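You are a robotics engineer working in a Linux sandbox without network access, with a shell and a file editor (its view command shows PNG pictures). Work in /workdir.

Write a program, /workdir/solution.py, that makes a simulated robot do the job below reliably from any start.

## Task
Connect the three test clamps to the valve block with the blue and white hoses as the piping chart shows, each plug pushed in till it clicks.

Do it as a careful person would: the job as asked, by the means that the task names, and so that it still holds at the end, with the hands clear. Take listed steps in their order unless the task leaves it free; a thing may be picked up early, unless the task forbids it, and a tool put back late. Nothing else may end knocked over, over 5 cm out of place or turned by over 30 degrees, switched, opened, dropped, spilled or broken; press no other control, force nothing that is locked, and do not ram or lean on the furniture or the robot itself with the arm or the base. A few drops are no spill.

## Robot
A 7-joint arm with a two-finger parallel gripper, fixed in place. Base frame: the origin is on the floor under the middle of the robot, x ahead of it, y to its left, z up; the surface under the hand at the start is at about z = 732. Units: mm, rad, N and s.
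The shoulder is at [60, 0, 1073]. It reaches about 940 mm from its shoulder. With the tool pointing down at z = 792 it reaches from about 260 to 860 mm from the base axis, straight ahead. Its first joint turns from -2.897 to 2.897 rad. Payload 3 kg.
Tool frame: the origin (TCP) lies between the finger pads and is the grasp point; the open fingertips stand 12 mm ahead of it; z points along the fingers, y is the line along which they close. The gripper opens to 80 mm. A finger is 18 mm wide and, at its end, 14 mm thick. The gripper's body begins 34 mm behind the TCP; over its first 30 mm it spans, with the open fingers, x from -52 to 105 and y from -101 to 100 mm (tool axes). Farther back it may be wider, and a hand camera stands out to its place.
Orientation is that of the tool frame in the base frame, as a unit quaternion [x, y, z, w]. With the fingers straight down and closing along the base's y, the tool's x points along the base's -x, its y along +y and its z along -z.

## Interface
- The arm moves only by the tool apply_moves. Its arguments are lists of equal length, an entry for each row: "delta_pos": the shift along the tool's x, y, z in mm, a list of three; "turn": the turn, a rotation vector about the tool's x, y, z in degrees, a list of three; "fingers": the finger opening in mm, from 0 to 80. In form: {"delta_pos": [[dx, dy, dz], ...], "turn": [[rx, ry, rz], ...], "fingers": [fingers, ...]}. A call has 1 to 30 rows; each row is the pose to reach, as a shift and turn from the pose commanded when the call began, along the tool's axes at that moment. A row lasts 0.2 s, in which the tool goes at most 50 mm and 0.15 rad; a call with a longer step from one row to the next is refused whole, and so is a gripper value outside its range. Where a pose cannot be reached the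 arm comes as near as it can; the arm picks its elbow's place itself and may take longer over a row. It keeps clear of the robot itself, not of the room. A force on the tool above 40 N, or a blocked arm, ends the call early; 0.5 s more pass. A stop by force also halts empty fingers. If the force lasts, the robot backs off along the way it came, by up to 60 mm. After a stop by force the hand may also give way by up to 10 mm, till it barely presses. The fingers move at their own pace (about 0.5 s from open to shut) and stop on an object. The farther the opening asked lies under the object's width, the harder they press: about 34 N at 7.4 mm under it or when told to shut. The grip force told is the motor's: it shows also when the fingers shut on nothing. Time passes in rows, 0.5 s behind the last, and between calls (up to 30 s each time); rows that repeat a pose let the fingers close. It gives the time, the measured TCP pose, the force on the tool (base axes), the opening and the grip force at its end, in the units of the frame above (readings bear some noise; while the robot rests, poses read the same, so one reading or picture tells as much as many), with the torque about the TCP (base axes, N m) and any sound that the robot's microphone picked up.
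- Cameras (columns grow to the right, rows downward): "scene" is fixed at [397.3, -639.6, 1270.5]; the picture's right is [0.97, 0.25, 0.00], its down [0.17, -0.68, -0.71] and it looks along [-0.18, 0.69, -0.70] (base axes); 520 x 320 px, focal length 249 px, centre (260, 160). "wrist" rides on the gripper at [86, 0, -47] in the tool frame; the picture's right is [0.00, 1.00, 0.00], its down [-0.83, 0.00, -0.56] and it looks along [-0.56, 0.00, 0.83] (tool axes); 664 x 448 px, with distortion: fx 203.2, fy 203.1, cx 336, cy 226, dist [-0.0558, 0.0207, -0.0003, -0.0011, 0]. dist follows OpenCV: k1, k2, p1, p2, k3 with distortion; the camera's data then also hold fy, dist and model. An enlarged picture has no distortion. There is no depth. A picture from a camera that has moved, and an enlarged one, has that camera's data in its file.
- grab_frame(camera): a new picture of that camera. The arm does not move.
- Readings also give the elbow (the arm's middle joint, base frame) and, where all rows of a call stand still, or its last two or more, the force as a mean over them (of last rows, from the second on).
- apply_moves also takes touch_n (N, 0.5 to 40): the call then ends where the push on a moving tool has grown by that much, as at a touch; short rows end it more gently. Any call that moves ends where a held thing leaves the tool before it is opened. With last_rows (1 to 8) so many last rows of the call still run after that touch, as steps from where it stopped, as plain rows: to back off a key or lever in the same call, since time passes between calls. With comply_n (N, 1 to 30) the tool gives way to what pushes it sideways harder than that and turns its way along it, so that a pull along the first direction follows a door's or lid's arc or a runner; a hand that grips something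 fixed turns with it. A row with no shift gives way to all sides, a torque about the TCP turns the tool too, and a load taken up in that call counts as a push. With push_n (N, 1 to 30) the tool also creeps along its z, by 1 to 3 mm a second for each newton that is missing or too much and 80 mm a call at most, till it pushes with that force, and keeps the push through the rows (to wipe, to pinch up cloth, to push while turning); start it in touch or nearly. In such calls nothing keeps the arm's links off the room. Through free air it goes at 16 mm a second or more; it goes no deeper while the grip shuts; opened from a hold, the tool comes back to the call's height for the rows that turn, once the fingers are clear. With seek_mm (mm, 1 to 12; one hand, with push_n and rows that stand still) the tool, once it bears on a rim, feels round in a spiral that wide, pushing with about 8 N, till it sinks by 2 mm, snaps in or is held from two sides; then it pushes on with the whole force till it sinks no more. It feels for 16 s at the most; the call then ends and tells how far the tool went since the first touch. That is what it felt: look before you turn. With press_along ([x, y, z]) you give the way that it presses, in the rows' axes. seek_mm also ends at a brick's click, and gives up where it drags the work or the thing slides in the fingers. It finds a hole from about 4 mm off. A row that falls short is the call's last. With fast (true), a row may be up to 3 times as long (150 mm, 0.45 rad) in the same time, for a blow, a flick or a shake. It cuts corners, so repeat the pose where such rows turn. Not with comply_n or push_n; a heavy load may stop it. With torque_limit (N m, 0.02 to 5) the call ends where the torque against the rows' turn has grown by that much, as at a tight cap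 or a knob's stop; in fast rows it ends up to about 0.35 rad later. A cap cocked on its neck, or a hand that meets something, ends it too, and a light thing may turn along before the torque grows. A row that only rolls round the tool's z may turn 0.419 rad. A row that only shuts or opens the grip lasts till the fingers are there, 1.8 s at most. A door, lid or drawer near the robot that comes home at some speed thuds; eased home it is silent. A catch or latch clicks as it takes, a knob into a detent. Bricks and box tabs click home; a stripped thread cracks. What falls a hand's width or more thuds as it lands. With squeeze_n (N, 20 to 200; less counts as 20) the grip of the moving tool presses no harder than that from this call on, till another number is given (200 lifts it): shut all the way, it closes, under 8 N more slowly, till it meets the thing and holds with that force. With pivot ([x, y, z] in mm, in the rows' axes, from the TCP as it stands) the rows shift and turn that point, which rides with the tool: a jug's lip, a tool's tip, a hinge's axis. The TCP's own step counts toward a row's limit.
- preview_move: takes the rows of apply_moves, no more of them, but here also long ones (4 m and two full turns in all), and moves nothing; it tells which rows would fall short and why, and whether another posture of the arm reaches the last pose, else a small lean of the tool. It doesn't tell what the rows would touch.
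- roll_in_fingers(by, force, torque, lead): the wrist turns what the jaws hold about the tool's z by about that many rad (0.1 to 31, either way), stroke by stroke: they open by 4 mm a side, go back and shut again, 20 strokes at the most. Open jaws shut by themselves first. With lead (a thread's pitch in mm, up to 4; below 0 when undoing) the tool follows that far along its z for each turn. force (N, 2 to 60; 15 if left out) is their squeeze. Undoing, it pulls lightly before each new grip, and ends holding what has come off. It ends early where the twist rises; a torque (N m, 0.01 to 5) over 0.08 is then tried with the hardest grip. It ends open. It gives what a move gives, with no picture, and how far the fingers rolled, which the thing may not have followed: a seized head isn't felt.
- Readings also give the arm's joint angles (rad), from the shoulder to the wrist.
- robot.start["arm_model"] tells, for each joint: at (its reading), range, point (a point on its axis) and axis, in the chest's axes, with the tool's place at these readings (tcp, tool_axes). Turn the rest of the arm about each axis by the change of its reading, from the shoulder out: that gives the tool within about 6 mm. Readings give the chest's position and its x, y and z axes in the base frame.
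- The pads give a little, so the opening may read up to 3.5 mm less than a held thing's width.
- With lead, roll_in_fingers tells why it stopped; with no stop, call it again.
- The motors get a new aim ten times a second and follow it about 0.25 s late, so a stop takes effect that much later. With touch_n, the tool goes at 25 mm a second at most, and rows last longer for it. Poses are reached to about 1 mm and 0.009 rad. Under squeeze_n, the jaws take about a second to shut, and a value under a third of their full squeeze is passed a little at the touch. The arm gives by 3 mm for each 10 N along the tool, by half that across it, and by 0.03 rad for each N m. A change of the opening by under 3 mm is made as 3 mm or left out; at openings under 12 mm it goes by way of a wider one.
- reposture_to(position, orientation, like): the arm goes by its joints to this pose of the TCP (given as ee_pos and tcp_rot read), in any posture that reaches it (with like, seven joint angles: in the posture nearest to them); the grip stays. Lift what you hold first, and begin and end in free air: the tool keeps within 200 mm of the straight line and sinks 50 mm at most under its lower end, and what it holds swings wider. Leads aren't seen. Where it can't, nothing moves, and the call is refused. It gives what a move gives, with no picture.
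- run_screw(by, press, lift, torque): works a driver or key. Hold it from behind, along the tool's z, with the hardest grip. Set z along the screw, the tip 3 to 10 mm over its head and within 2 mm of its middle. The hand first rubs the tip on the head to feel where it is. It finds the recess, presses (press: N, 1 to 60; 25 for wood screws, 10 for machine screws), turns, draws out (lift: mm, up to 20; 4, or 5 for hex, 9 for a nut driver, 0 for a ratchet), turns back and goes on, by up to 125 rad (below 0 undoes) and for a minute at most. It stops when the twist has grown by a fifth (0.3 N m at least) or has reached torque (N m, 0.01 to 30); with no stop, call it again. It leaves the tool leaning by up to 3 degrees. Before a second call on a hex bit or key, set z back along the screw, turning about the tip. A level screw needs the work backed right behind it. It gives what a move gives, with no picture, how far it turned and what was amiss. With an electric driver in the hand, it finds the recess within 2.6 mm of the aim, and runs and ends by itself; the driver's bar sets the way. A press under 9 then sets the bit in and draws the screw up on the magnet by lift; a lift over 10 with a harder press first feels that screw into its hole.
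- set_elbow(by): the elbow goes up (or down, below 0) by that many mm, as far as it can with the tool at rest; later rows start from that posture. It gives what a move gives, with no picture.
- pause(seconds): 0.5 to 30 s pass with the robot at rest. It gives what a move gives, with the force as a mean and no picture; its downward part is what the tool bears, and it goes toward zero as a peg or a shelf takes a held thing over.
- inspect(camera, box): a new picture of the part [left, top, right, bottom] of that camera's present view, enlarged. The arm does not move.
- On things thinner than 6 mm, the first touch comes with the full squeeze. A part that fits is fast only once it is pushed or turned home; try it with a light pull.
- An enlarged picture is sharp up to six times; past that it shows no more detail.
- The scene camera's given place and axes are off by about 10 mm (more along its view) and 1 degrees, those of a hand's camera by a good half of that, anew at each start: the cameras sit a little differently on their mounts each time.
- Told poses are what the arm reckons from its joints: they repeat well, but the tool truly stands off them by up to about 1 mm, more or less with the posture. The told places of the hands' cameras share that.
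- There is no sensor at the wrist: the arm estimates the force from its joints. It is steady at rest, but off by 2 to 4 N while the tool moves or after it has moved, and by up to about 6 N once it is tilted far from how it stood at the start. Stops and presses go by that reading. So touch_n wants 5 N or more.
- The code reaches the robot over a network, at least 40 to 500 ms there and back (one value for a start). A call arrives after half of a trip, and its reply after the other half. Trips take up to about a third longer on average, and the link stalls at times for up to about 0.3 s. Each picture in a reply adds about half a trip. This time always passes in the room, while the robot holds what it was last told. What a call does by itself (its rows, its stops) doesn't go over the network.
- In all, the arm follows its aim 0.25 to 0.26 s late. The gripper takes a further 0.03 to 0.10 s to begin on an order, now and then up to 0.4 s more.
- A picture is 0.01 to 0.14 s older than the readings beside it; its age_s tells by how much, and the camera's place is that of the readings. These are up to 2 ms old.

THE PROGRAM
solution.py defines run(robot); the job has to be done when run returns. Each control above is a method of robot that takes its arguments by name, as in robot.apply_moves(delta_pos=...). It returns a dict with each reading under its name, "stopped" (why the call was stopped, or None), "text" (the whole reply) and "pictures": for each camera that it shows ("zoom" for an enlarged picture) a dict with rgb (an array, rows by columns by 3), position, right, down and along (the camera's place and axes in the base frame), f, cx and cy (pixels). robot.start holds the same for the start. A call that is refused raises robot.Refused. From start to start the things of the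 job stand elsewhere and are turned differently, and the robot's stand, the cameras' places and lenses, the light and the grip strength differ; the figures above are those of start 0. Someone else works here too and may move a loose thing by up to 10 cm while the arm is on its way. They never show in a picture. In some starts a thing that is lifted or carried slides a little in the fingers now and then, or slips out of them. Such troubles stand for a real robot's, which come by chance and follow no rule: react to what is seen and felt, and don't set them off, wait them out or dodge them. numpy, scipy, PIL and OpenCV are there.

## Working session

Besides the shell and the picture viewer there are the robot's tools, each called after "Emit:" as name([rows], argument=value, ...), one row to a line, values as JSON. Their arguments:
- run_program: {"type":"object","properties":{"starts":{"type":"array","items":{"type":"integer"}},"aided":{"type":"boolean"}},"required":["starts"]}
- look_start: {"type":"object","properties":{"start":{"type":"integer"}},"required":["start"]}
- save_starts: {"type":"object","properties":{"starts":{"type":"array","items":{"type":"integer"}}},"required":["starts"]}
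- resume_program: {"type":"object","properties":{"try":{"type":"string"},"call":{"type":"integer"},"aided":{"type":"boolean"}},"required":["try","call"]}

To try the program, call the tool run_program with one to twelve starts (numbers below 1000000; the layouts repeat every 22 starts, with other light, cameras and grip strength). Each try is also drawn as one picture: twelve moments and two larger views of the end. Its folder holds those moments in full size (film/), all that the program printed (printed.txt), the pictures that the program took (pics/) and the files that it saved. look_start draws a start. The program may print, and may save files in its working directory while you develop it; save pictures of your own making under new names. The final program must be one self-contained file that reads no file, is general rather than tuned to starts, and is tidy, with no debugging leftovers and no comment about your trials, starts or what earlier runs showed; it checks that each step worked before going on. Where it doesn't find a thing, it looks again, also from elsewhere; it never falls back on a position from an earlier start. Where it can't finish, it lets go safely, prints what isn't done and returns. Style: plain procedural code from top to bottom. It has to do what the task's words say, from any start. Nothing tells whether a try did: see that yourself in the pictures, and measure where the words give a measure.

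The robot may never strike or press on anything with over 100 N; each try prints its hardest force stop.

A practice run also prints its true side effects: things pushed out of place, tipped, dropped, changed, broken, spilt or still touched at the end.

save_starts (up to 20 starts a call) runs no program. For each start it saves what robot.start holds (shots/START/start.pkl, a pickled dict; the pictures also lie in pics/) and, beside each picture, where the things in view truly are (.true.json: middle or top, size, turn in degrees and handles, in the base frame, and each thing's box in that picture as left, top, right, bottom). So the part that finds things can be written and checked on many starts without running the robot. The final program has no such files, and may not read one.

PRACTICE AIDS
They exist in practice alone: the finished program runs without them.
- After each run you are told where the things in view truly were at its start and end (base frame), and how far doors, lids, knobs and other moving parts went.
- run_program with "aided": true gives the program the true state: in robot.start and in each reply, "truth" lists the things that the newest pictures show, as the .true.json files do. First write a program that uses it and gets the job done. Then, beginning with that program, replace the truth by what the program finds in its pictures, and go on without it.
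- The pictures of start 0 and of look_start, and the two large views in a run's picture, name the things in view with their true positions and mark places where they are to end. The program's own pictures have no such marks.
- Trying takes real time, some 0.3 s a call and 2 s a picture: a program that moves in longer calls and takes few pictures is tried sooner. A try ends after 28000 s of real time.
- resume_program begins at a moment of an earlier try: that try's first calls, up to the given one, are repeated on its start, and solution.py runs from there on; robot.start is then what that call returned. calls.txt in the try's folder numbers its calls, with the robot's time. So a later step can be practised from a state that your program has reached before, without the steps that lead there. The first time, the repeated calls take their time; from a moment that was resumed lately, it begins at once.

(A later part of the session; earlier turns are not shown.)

View /workdir/start0/pics/000_scene.png

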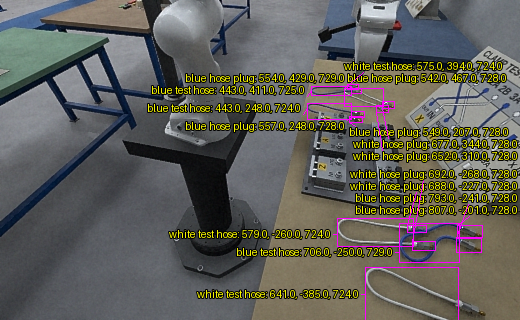

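View /workdir/v/a.png

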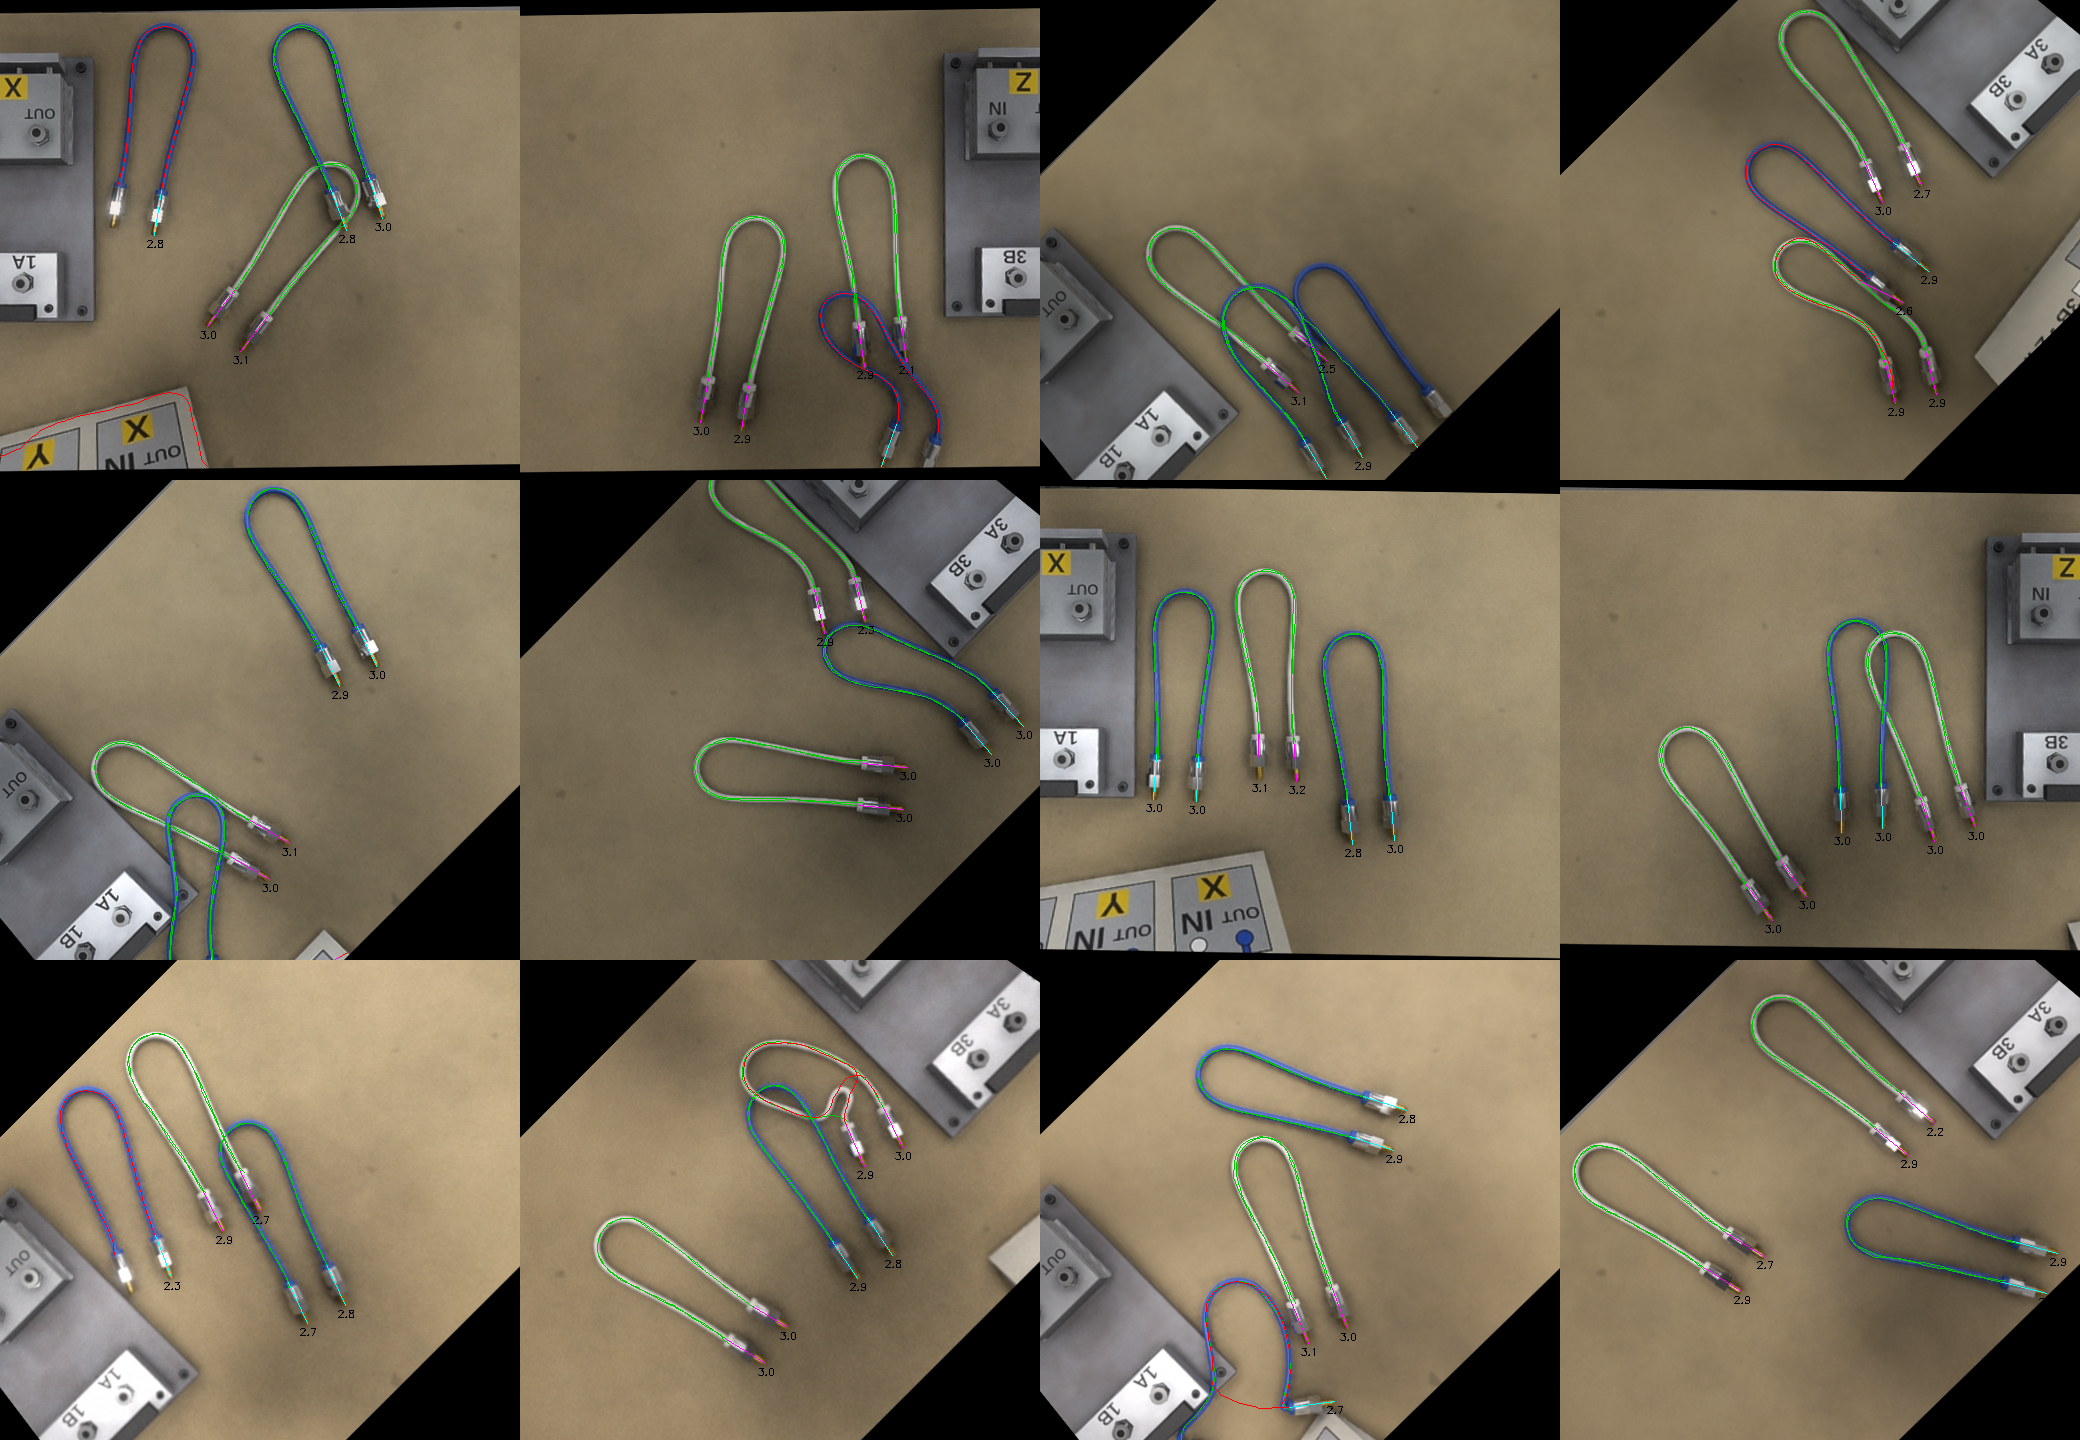

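```bash
cd /workdir; cat dev/e10.py dev/e11.py; for r in 013 014; do echo == $r; cut -c1-230 runs/${r}_start0/printed.txt | tail -32; done
```

```text
def short(r): print(r['ee_pos'],r.get('mean force',r['force']),r['ft_torque'],[l for l in r['text'].split('\n') if 'sound' in l or 'click' in l or 'stopped' in l])
def run(robot):
    init(robot); load_arm(robot.start)
    S['w']=0
    R=S['cR'].copy(); P=S['p']+[-1,0.5,-3]; T=np.array([489,-141.8,780.])
    for rad in (3,6):
      for a in range(0,360,60):
        d=rz(a)@[rad,0,0]; print(d); r=move(P+d,R,hold=2); short(r)
    for d in ([7,0,0],[0,7,0],[-7,0,0],[0,-7,0]):
        Q=Rot.from_rotvec(d,degrees=True).as_matrix()
        print('tilt',d); r=move(T+Q@(P-T),Q@R,hold=2); short(r)
    for d in ([0,0,20],[0,0,-20],[0,0,40],[0,0,0]):
        Q=Rot.from_rotvec(d,degrees=True).as_matrix()
        print('twist',d); r=move(T+Q@(P-T)-[0,0,2],Q@R,hold=2); short(r)
    move(P,R,hold=1)
    move(w=34,hold=2)
    move([470,-141.5,822],R,step=10,hold=1)
    shot('wrist',[296,200,376,300],'i1')
def short(r,tag=''):
    extra=[l for l in r['text'].split('\n') if not l.startswith(('clock','ee_pos','tcp_rot','force','mean force','ft_torque','gripper_width','grip_force','joint','elbow','chest'))]
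    print('>>',tag,r['ee_pos'],r.get('mean force',r['force']),r['gripper_width'],extra)
    return bool(extra)
def run(robot):
    init(robot); load_arm(robot.start)
    print(robot.start['text'])
    S['w']=0
    R=ori(180,-45); P=S['p'].copy(); T=np.array([489,-141.8,780.])
    P=P+[-0.3,0.3,-5.5]
    r=move(P,R,hold=2); short(r,'load')
    for d in ([-1.5,0,0],[1.5,0,0],[0,0,0],[0,1.5,0],[0,-1.5,0],[0,0,-1.5],[-2,0,-1.5],[2,0,-1.5],[0,2,-2],[0,-2,-2]):
        r=move(P+d,R,hold=2)
        if short(r,d): break
    move(S['p'],R,hold=1)
    move(w=34,hold=2)
    move([470,-141.5,822],R,step=10,hold=1)
    shot('wrist',[296,200,376,300],'i1')
    P=np.array([484,-141.8,816.])
    move(P,R,step=10,hold=2); r=move(w=0,hold=3); short(r,'regrip')
    for z in range(2,22,2):
        r=move(P-[0,0,z],R,hold=2)
        if short(r,z) or r['force'][2]>31: break
    P=S['cp'].copy()
    for d in ([-1.5,0,0],[1.5,0,0],[0,0,0],[0,1.5,0],[0,-1.5,0]):
        r=move(P+d,R,hold=2)
        if short(r,d): break
    move(S['p'],R,hold=1)
    move(w=34,hold=2)
    move([470,-141.5,822],R,step=10,hold=1)
    shot('wrist',[296,200,376,300],'i2')
== 013
== 014
```

```bash
cd /workdir; ls runs/012_start0 runs/013_start0 runs/014_start0 runs/008_start0; for r in 012 014; do echo == $r; cut -c1-200 runs/${r}_start0/log.txt | tail -45; done; cat dev/e9.py
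```

```text
runs/008_start0:
calls.txt
film
film.png
g0.pkl
g1.pkl
log.txt
pics
printed.txt
s0.pkl
s1.pkl
solution.py
w1.pkl

runs/012_start0:
calls.txt
film
film.png
i0.pkl
i1.pkl
log.txt
pics
printed.txt
solution.py

runs/013_start0:
calls.txt
film
film.png
i1.pkl
log.txt
pics
printed.txt
solution.py

runs/014_start0:
calls.txt
film
film.png
i1.pkl
i2.pkl
log.txt
pics
printed.txt
solution.py
== 012
move 6 real 3.2 clk 20.9 err [ 0.7 -0.1  0.2] [-0.02 -0.18 -0.26] F [-0.8, 1.2, -2.4] w 17.2 q [-0.874, 0.297, 0.48, 2.55, 2.69, 0.436, -3.117] None []
clock: 26.3  |ee_pos: [479.5, -142.2, 800.5]  |force: [-3.7, 2.2, 2.5]  |mean force: [-2.92, 1.08, 5.85]  |ft_torque: [0.12, -0.51, -0.1]  |gripper_width: 17.2  |grip_force: 34.0  |the tool went since
shot i0 (447, 664, 3) real 1.6 None
move 3 real 1.3 clk 27.7 err [-0.1 -0.1  2.8] [-0.11 -0.36 -0.05] F [-4.4, 2.6, 11.0] w 17.2 q [-0.862, 0.328, 0.445, 2.562, 2.688, 0.508, -3.145] None []
clock: 27.7  |ee_pos: [479.4, -142.3, 800.3]  |force: [-4.4, 2.6, 11.0]  |mean force: [-4.25, 2.4, 10.32]  |ft_torque: [0.12, -0.57, -0.09]  |gripper_width: 17.2  |grip_force: 33.8
[1.5, 0, 0]
move 3 real 1.4 clk 28.9 err [-1.4 -0.1  2.7] [-0.15 -0.26  0.06] F [-6.0, 2.2, 11.3] w 17.2 q [-0.86, 0.328, 0.445, 2.56, 2.69, 0.506, -3.147] None []
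clock: 28.9  |ee_pos: [479.6, -142.3, 800.2]  |force: [-6.0, 2.2, 11.3]  |mean force: [-6.03, 2.21, 11.27]  |ft_torque: [0.1, -0.54, -0.1]  |gripper_width: 17.2  |grip_force: 33.8
[0, 1.5, 0]
move 3 real 1.3 clk 30.2 err [ 0.1 -1.5  2.7] [-0.26 -0.26  0.01] F [-3.8, 0.5, 7.7] w 17.2 q [-0.859, 0.328, 0.443, 2.562, 2.693, 0.508, -3.15] None []
clock: 30.2  |ee_pos: [479.6, -142.2, 800.2]  |force: [-3.8, 0.5, 7.7]  |mean force: [-3.67, 0.25, 7.63]  |ft_torque: [0.07, -0.56, -0.12]  |gripper_width: 17.2  |grip_force: 34.3
[-1.5, 0, 0]
move 3 real 1.2 clk 31.4 err [ 1.6 -0.1  2.7] [-0.11 -0.51 -0.05] F [-2.3, 2.8, 7.8] w 17.2 q [-0.86, 0.328, 0.445, 2.562, 2.688, 0.51, -3.145] None []
clock: 31.4  |ee_pos: [479.6, -142.3, 800.2]  |force: [-2.3, 2.8, 7.8]  |mean force: [-2.29, 2.62, 7.86]  |ft_torque: [0.09, -0.59, -0.1]  |gripper_width: 17.2  |grip_force: 34.2
[0, -1.5, 0]
move 3 real 1.5 clk 32.6 err [0.1 1.3 2.7] [ 0.11 -0.26  0.05] F [-4.6, 4.9, 9.0] w 17.2 q [-0.86, 0.328, 0.445, 2.56, 2.683, 0.506, -3.14] None []
clock: 32.6  |ee_pos: [479.6, -142.4, 800.2]  |force: [-4.6, 4.9, 9.0]  |mean force: [-4.15, 4.91, 8.65]  |ft_torque: [0.15, -0.54, -0.08]  |gripper_width: 17.2  |grip_force: 34.4
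tilt [3, 0, 0]
move 3 real 1.4 clk 33.9 err [0.2  0.02 2.84] [-0.47 -0.26  0.21] F [-4.4, 2.1, 8.9] w 17.2 q [-0.887, 0.333, 0.463, 2.559, 2.616, 0.506, -3.061] None []
clock: 33.9  |ee_pos: [479.7, -143.1, 800.3]  |force: [-4.4, 2.1, 8.9]  |mean force: [-4.54, 2.32, 8.89]  |ft_torque: [0.05, -0.54, -0.13]  |gripper_width: 17.2  |grip_force: 34.1
tilt [0, 3, 0]
move 3 real 1.8 clk 35.1 err [ 0.07 -0.1   2.43] [-0.15 -0.53  0.07] F [-3.9, 0.5, 8.5] w 17.2 q [-0.836, 0.33, 0.438, 2.532, 2.695, 0.436, -3.133] None []
clock: 35.1  |ee_pos: [480.5, -142.3, 800.4]  |force: [-3.9, 0.5, 8.5]  |mean force: [-4.36, -0.03, 8.31]  |ft_torque: [0.0, -0.63, -0.03]  |gripper_width: 17.2  |grip_force: 34.1
tilt [-3, 0, 0]
move 3 real 1.4 clk 36.4 err [ 0.3  -0.02  2.4 ] [-0.03 -0.4   0.08] F [-3.7, 1.5, 8.2] w 17.2 q [-0.808, 0.319, 0.403, 2.567, 2.765, 0.522, -3.231] None []
clock: 36.4  |ee_pos: [479.8, -141.3, 799.9]  |force: [-3.7, 1.5, 8.2]  |mean force: [-3.87, 1.72, 8.36]  |ft_torque: [-0.06, -0.56, -0.06]  |gripper_width: 17.2  |grip_force: 34.0
tilt [0, -3, 0]
move 3 real 1.6 clk 37.6 err [ 0.   -0.2   2.42] [-0.26 -0.28  0.  ] F [-4.8, 1.9, 8.6] w 17.2 q [-0.846, 0.325, 0.415, 2.592, 2.681, 0.593, -3.15] None []
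clock: 37.6  |ee_pos: [478.6, -142.4, 799.4]  |force: [-4.8, 1.9, 8.6]  |mean force: [-4.79, 1.67, 8.62]  |ft_torque: [-0.04, -0.47, -0.19]  |gripper_width: 17.2  |grip_force: 34.4
move 2 real 1.9 clk 38.6 err [ 0.2 -0.1  2.2] [-0.15 -0.51  0.06] F [-2.9, 1.4, 8.1] w 17.2 q [-0.831, 0.325, 0.417, 2.564, 2.686, 0.518, -3.136] None []
move 3 real 1.5 clk 40.5 err [ 0.2 -0.1  2.4] [-0.15 -0.51  0.06] F [-2.7, 0.3, -2.4] w 34.0 q [-0.831, 0.323, 0.417, 2.566, 2.686, 0.52, -3.135] None []
move 4 real 0.8 clk 41.9 err [ 0.4  0.1 -0.7] [-0.26  0.    0.01] F [-2.5, 2.7, -2.8] w 34.0 q [-0.838, 0.232, 0.44, 2.609, 2.649, 0.487, -3.058] None []
shot i1 (447, 664, 3) real 1.2 None
== 014
move 3 real 0.9 clk 30.0 err [-0.6 -0.5  4.7] [-0.15 -0.54  0.06] F [-6.6, 2.1, 15.0] w 17.2 q [-0.85, 0.332, 0.443, 2.545, 2.695, 0.468, -3.145] None []
>> [1.5, 0, 0] [480.1, -142.4, 799.7] [-6.35, 2.29, 14.77] 17.2 []
move 3 real 0.9 clk 31.2 err [ 0.9 -0.5  4.7] [-0.04 -0.65  0.11] F [-2.8, 3.3, 14.3] w 17.2 q [-0.85, 0.332, 0.442, 2.546, 2.691, 0.471, -3.143] None []
>> [0, 0, 0] [480.1, -142.4, 799.7] [-2.76, 3.18, 14.13] 17.2 []
move 3 real 0.9 clk 32.5 err [ 0.9 -1.8  4.6] [-0.41 -0.65  0.08] F [-1.7, -1.3, 12.9] w 17.2 q [-0.845, 0.33, 0.438, 2.548, 2.702, 0.475, -3.154] None []
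>> [0, 1.5, 0] [480.1, -142.2, 799.6] [-1.73, -1.41, 12.91] 17.2 []
move 3 real 1.5 clk 33.7 err [0.9 1.  4.6] [ 0.02 -0.65  0.26] F [-2.9, 5.0, 14.4] w 17.2 q [-0.85, 0.332, 0.442, 2.546, 2.686, 0.471, -3.138] None []
>> [0, -1.5, 0] [480.1, -142.4, 799.6] [-2.88, 5.0, 14.32] 17.2 []
move 3 real 1.0 clk 34.9 err [ 0.9 -0.2  5.5] [-0.19 -0.8   0.17] F [-3.1, 3.4, 18.2] w 17.2 q [-0.846, 0.333, 0.438, 2.546, 2.691, 0.478, -3.147] None []
>> [0, 0, -1.5] [480.1, -142.1, 799.0] [-2.96, 3.41, 17.65] 17.2 []
move 3 real 1.3 clk 36.2 err [ 2.4 -0.2  2.7] [-0.19 -0.65  0.17] F [1.8, 0.2, 7.3] w 17.2 q [-0.843, 0.342, 0.431, 2.546, 2.697, 0.483, -3.156] None []
>> [-2, 0, -1.5] [479.6, -142.1, 796.2] [1.51, 1.0, 7.7] 17.2 ['heard: snap']
move 2 real 0.9 clk 37.2 err [0.2 0.  0. ] [-0.04 -0.18  0.11] F [-2.5, 0.6, 2.8] w 17.2 q [-0.84, 0.342, 0.431, 2.541, 2.697, 0.469, -3.15] None []
move 3 real 1.6 clk 39.5 err [0.2 0.  0. ] [-0.04 -0.03  0.11] F [-2.4, 1.3, -2.1] w 34.0 q [-0.84, 0.342, 0.431, 2.539, 2.697, 0.468, -3.149] None []
move 4 real 1.1 clk 40.9 err [ 0.2  0.  -0.9] [-0.04 -0.03  0.11] F [-2.4, 1.8, -2.5] w 34.0 q [-0.855, 0.236, 0.463, 2.594, 2.646, 0.44, -3.053] None []
shot i1 (447, 664, 3) real 1.1 None
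move 4 real 0.7 clk 42.6 err [ 0.3  0.1 -0.5] [-0.04 -0.03  0.11] F [-2.6, 2.4, -0.3] w 34.0 q [-0.831, 0.283, 0.447, 2.545, 2.672, 0.429, -3.082] None []
move 4 real 1.3 clk 44.2 err [ 0.3  0.2 -0.4] [-0.04 -0.18  0.11] F [-2.5, 3.1, 0.2] w 14.8 q [-0.831, 0.283, 0.449, 2.545, 2.67, 0.429, -3.081] None []
>> regrip [484.3, -141.6, 815.6] [-2.61, 2.88, 0.08] 14.8 []
move 3 real 0.9 clk 45.5 err [0.2 0.1 1.5] [-0.   -0.18  0.  ] F [-3.2, 3.0, 5.8] w 14.4 q [-0.829, 0.283, 0.447, 2.545, 2.67, 0.431, -3.082] None []
>> 2 [484.2, -141.7, 815.5] [-3.25, 3.09, 5.9] 14.4 []
move 3 real 1.7 clk 46.8 err [0.3 0.  2.5] [-0.04 -0.28  0.11] F [-3.5, 3.4, 9.5] w 14.4 q [-0.829, 0.286, 0.443, 2.545, 2.67, 0.435, -3.086] None []
>> 4 [484.3, -141.8, 814.5] [-3.31, 3.33, 9.6] 14.4 []
move 3 real 1.3 clk 48.0 err [ 0.2 -0.3  4.4] [-0.04 -0.39  0.11] F [-4.1, 3.6, 14.8] w 14.4 q [-0.829, 0.286, 0.442, 2.546, 2.67, 0.438, -3.086] None []
>> 6 [484.2, -142.1, 814.4] [-4.15, 3.57, 14.83] 14.4 []
move 3 real 1.0 clk 49.3 err [ 0.1 -0.4  6.3] [-0.19 -0.54  0.17] F [-5.1, 4.5, 20.9] w 14.4 q [-0.827, 0.286, 0.44, 2.546, 2.67, 0.442, -3.087] None []
>> 8 [484.1, -142.2, 814.3] [-5.14, 4.5, 20.92] 14.4 []
move 3 real 1.1 clk 50.5 err [ 0.1 -0.5  8.2] [-0.19 -0.8   0.17] F [-5.9, 5.1, 26.9] w 14.4 q [-0.827, 0.286, 0.438, 2.548, 2.672, 0.447, -3.091] None []
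>> 10 [484.1, -142.3, 814.2] [-5.98, 5.29, 26.84] 14.4 []
move 3 real 1.5 clk 51.8 err [ 0.2 -0.5 10. ] [-0.19 -0.9   0.17] F [-6.6, 5.9, 31.6] w 14.4 q [-0.826, 0.288, 0.436, 2.548, 2.672, 0.452, -3.093] None []
>> 12 [484.2, -142.3, 814.0] [-6.67, 6.0, 31.65] 14.4 []
move 3 real 1.0 clk 53.0 err [ 1.5 -0.5  9.9] [-0.3  -1.16  0.12] F [-4.5, 4.3, 31.5] w 14.4 q [-0.826, 0.288, 0.435, 2.552, 2.676, 0.456, -3.096] None []
>> [-1.5, 0, 0] [484.0, -142.3, 813.9] [-4.53, 4.34, 31.5] 14.4 []
move 3 real 1.0 clk 54.3 err [-1.3 -0.5  9.9] [-0.19 -0.8   0.17] F [-8.4, 5.0, 29.5] w 14.4 q [-0.824, 0.288, 0.435, 2.548, 2.674, 0.449, -3.093] None []
>> [1.5, 0, 0] [484.2, -142.3, 813.9] [-8.49, 4.86, 29.62] 14.4 []
move 3 real 0.9 clk 55.5 err [ 0.1 -0.5  9.8] [-0.19 -0.9   0.17] F [-6.8, 5.5, 29.6] w 14.4 q [-0.824, 0.288, 0.435, 2.548, 2.672, 0.45, -3.093] None []
>> [0, 0, 0] [484.1, -142.3, 813.8] [-6.75, 5.52, 29.42] 14.4 []
move 3 real 1.1 clk 56.7 err [ 0.1 -1.8  9.8] [-0.36 -1.01 -0.03] F [-5.7, 0.7, 28.3] w 14.4 q [-0.82, 0.286, 0.431, 2.55, 2.681, 0.454, -3.1] None []
>> [0, 1.5, 0] [484.1, -142.1, 813.8] [-5.64, 0.88, 28.34] 14.4 []
move 3 real 1.7 clk 58.0 err [0.1 0.9 9.8] [-0.13 -0.9   0.32] F [-7.3, 7.2, 29.8] w 14.4 q [-0.824, 0.288, 0.435, 2.548, 2.669, 0.45, -3.089] None []
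>> [0, -1.5, 0] [484.1, -142.4, 813.8] [-7.25, 7.31, 29.66] 14.4 []
move 2 real 1.0 clk 59.0 err [0.3 0.1 0.1] [-0.09 -0.28  0.21] F [-2.6, 1.7, 2.4] w 14.4 q [-0.817, 0.286, 0.431, 2.545, 2.67, 0.438, -3.084] None []
move 3 real 0.9 clk 60.5 err [-0.6 -0.4 -1. ] [-0.09 -0.28  0.21] F [-2.4, 1.6, -1.0] w 33.6 q [-0.817, 0.288, 0.429, 2.546, 2.67, 0.442, -3.087] None []
move 3 real 0.6 clk 61.7 err [ 0.   0.  -0.5] [-0.09 -0.28  0.21] F [-1.2, 0.3, -1.9] w 33.6 q [-0.829, 0.23, 0.438, 2.597, 2.642, 0.449, -3.046] None []
shot i2 (447, 664, 3) real 1.2 None
def push(n,rows=3,**kw):
    R=S['cR']
    r=note(S['robot'].apply_moves(delta_pos=[[0,0,0]]*rows,turn=[[0,0,0]]*rows,fingers=[S['w']]*rows,push_n=n,press_along=(R.T@-EZ).tolist(),**kw))
    S['cp'],S['cR']=S['p'].copy(),S['R'].copy(); brief(r); return r
def run(robot):
    init(robot); load_arm(robot.start)
    S['w']=0
    R=ori(180,-45)
    move([480.0,-141.8,811],R,step=10,hold=2)
    push(15,seek_mm=3)
    shot('wrist',[276,220,396,380],'i0')
    r=move(S['cp']+[0,0,-3],hold=2); brief(r)
    P=S['cp'].copy(); R=S['cR'].copy(); T=np.array([489,-141.8,780.])
    for d in ([1.5,0,0],[0,1.5,0],[-1.5,0,0],[0,-1.5,0]):
        print(d); r=move(P+d,R,hold=2); brief(r)
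    for d in ([3,0,0],[0,3,0],[-3,0,0],[0,-3,0]):
        Q=Rot.from_rotvec(d,degrees=True).as_matrix()
        print('tilt',d); r=move(T+Q@(P-T),Q@R,hold=2); brief(r)
    move(P,R,hold=1)
    move(w=34,hold=2)
    move([470,-141.5,822],R,step=10,hold=1)
    shot('wrist',[296,200,376,300],'i1')
```

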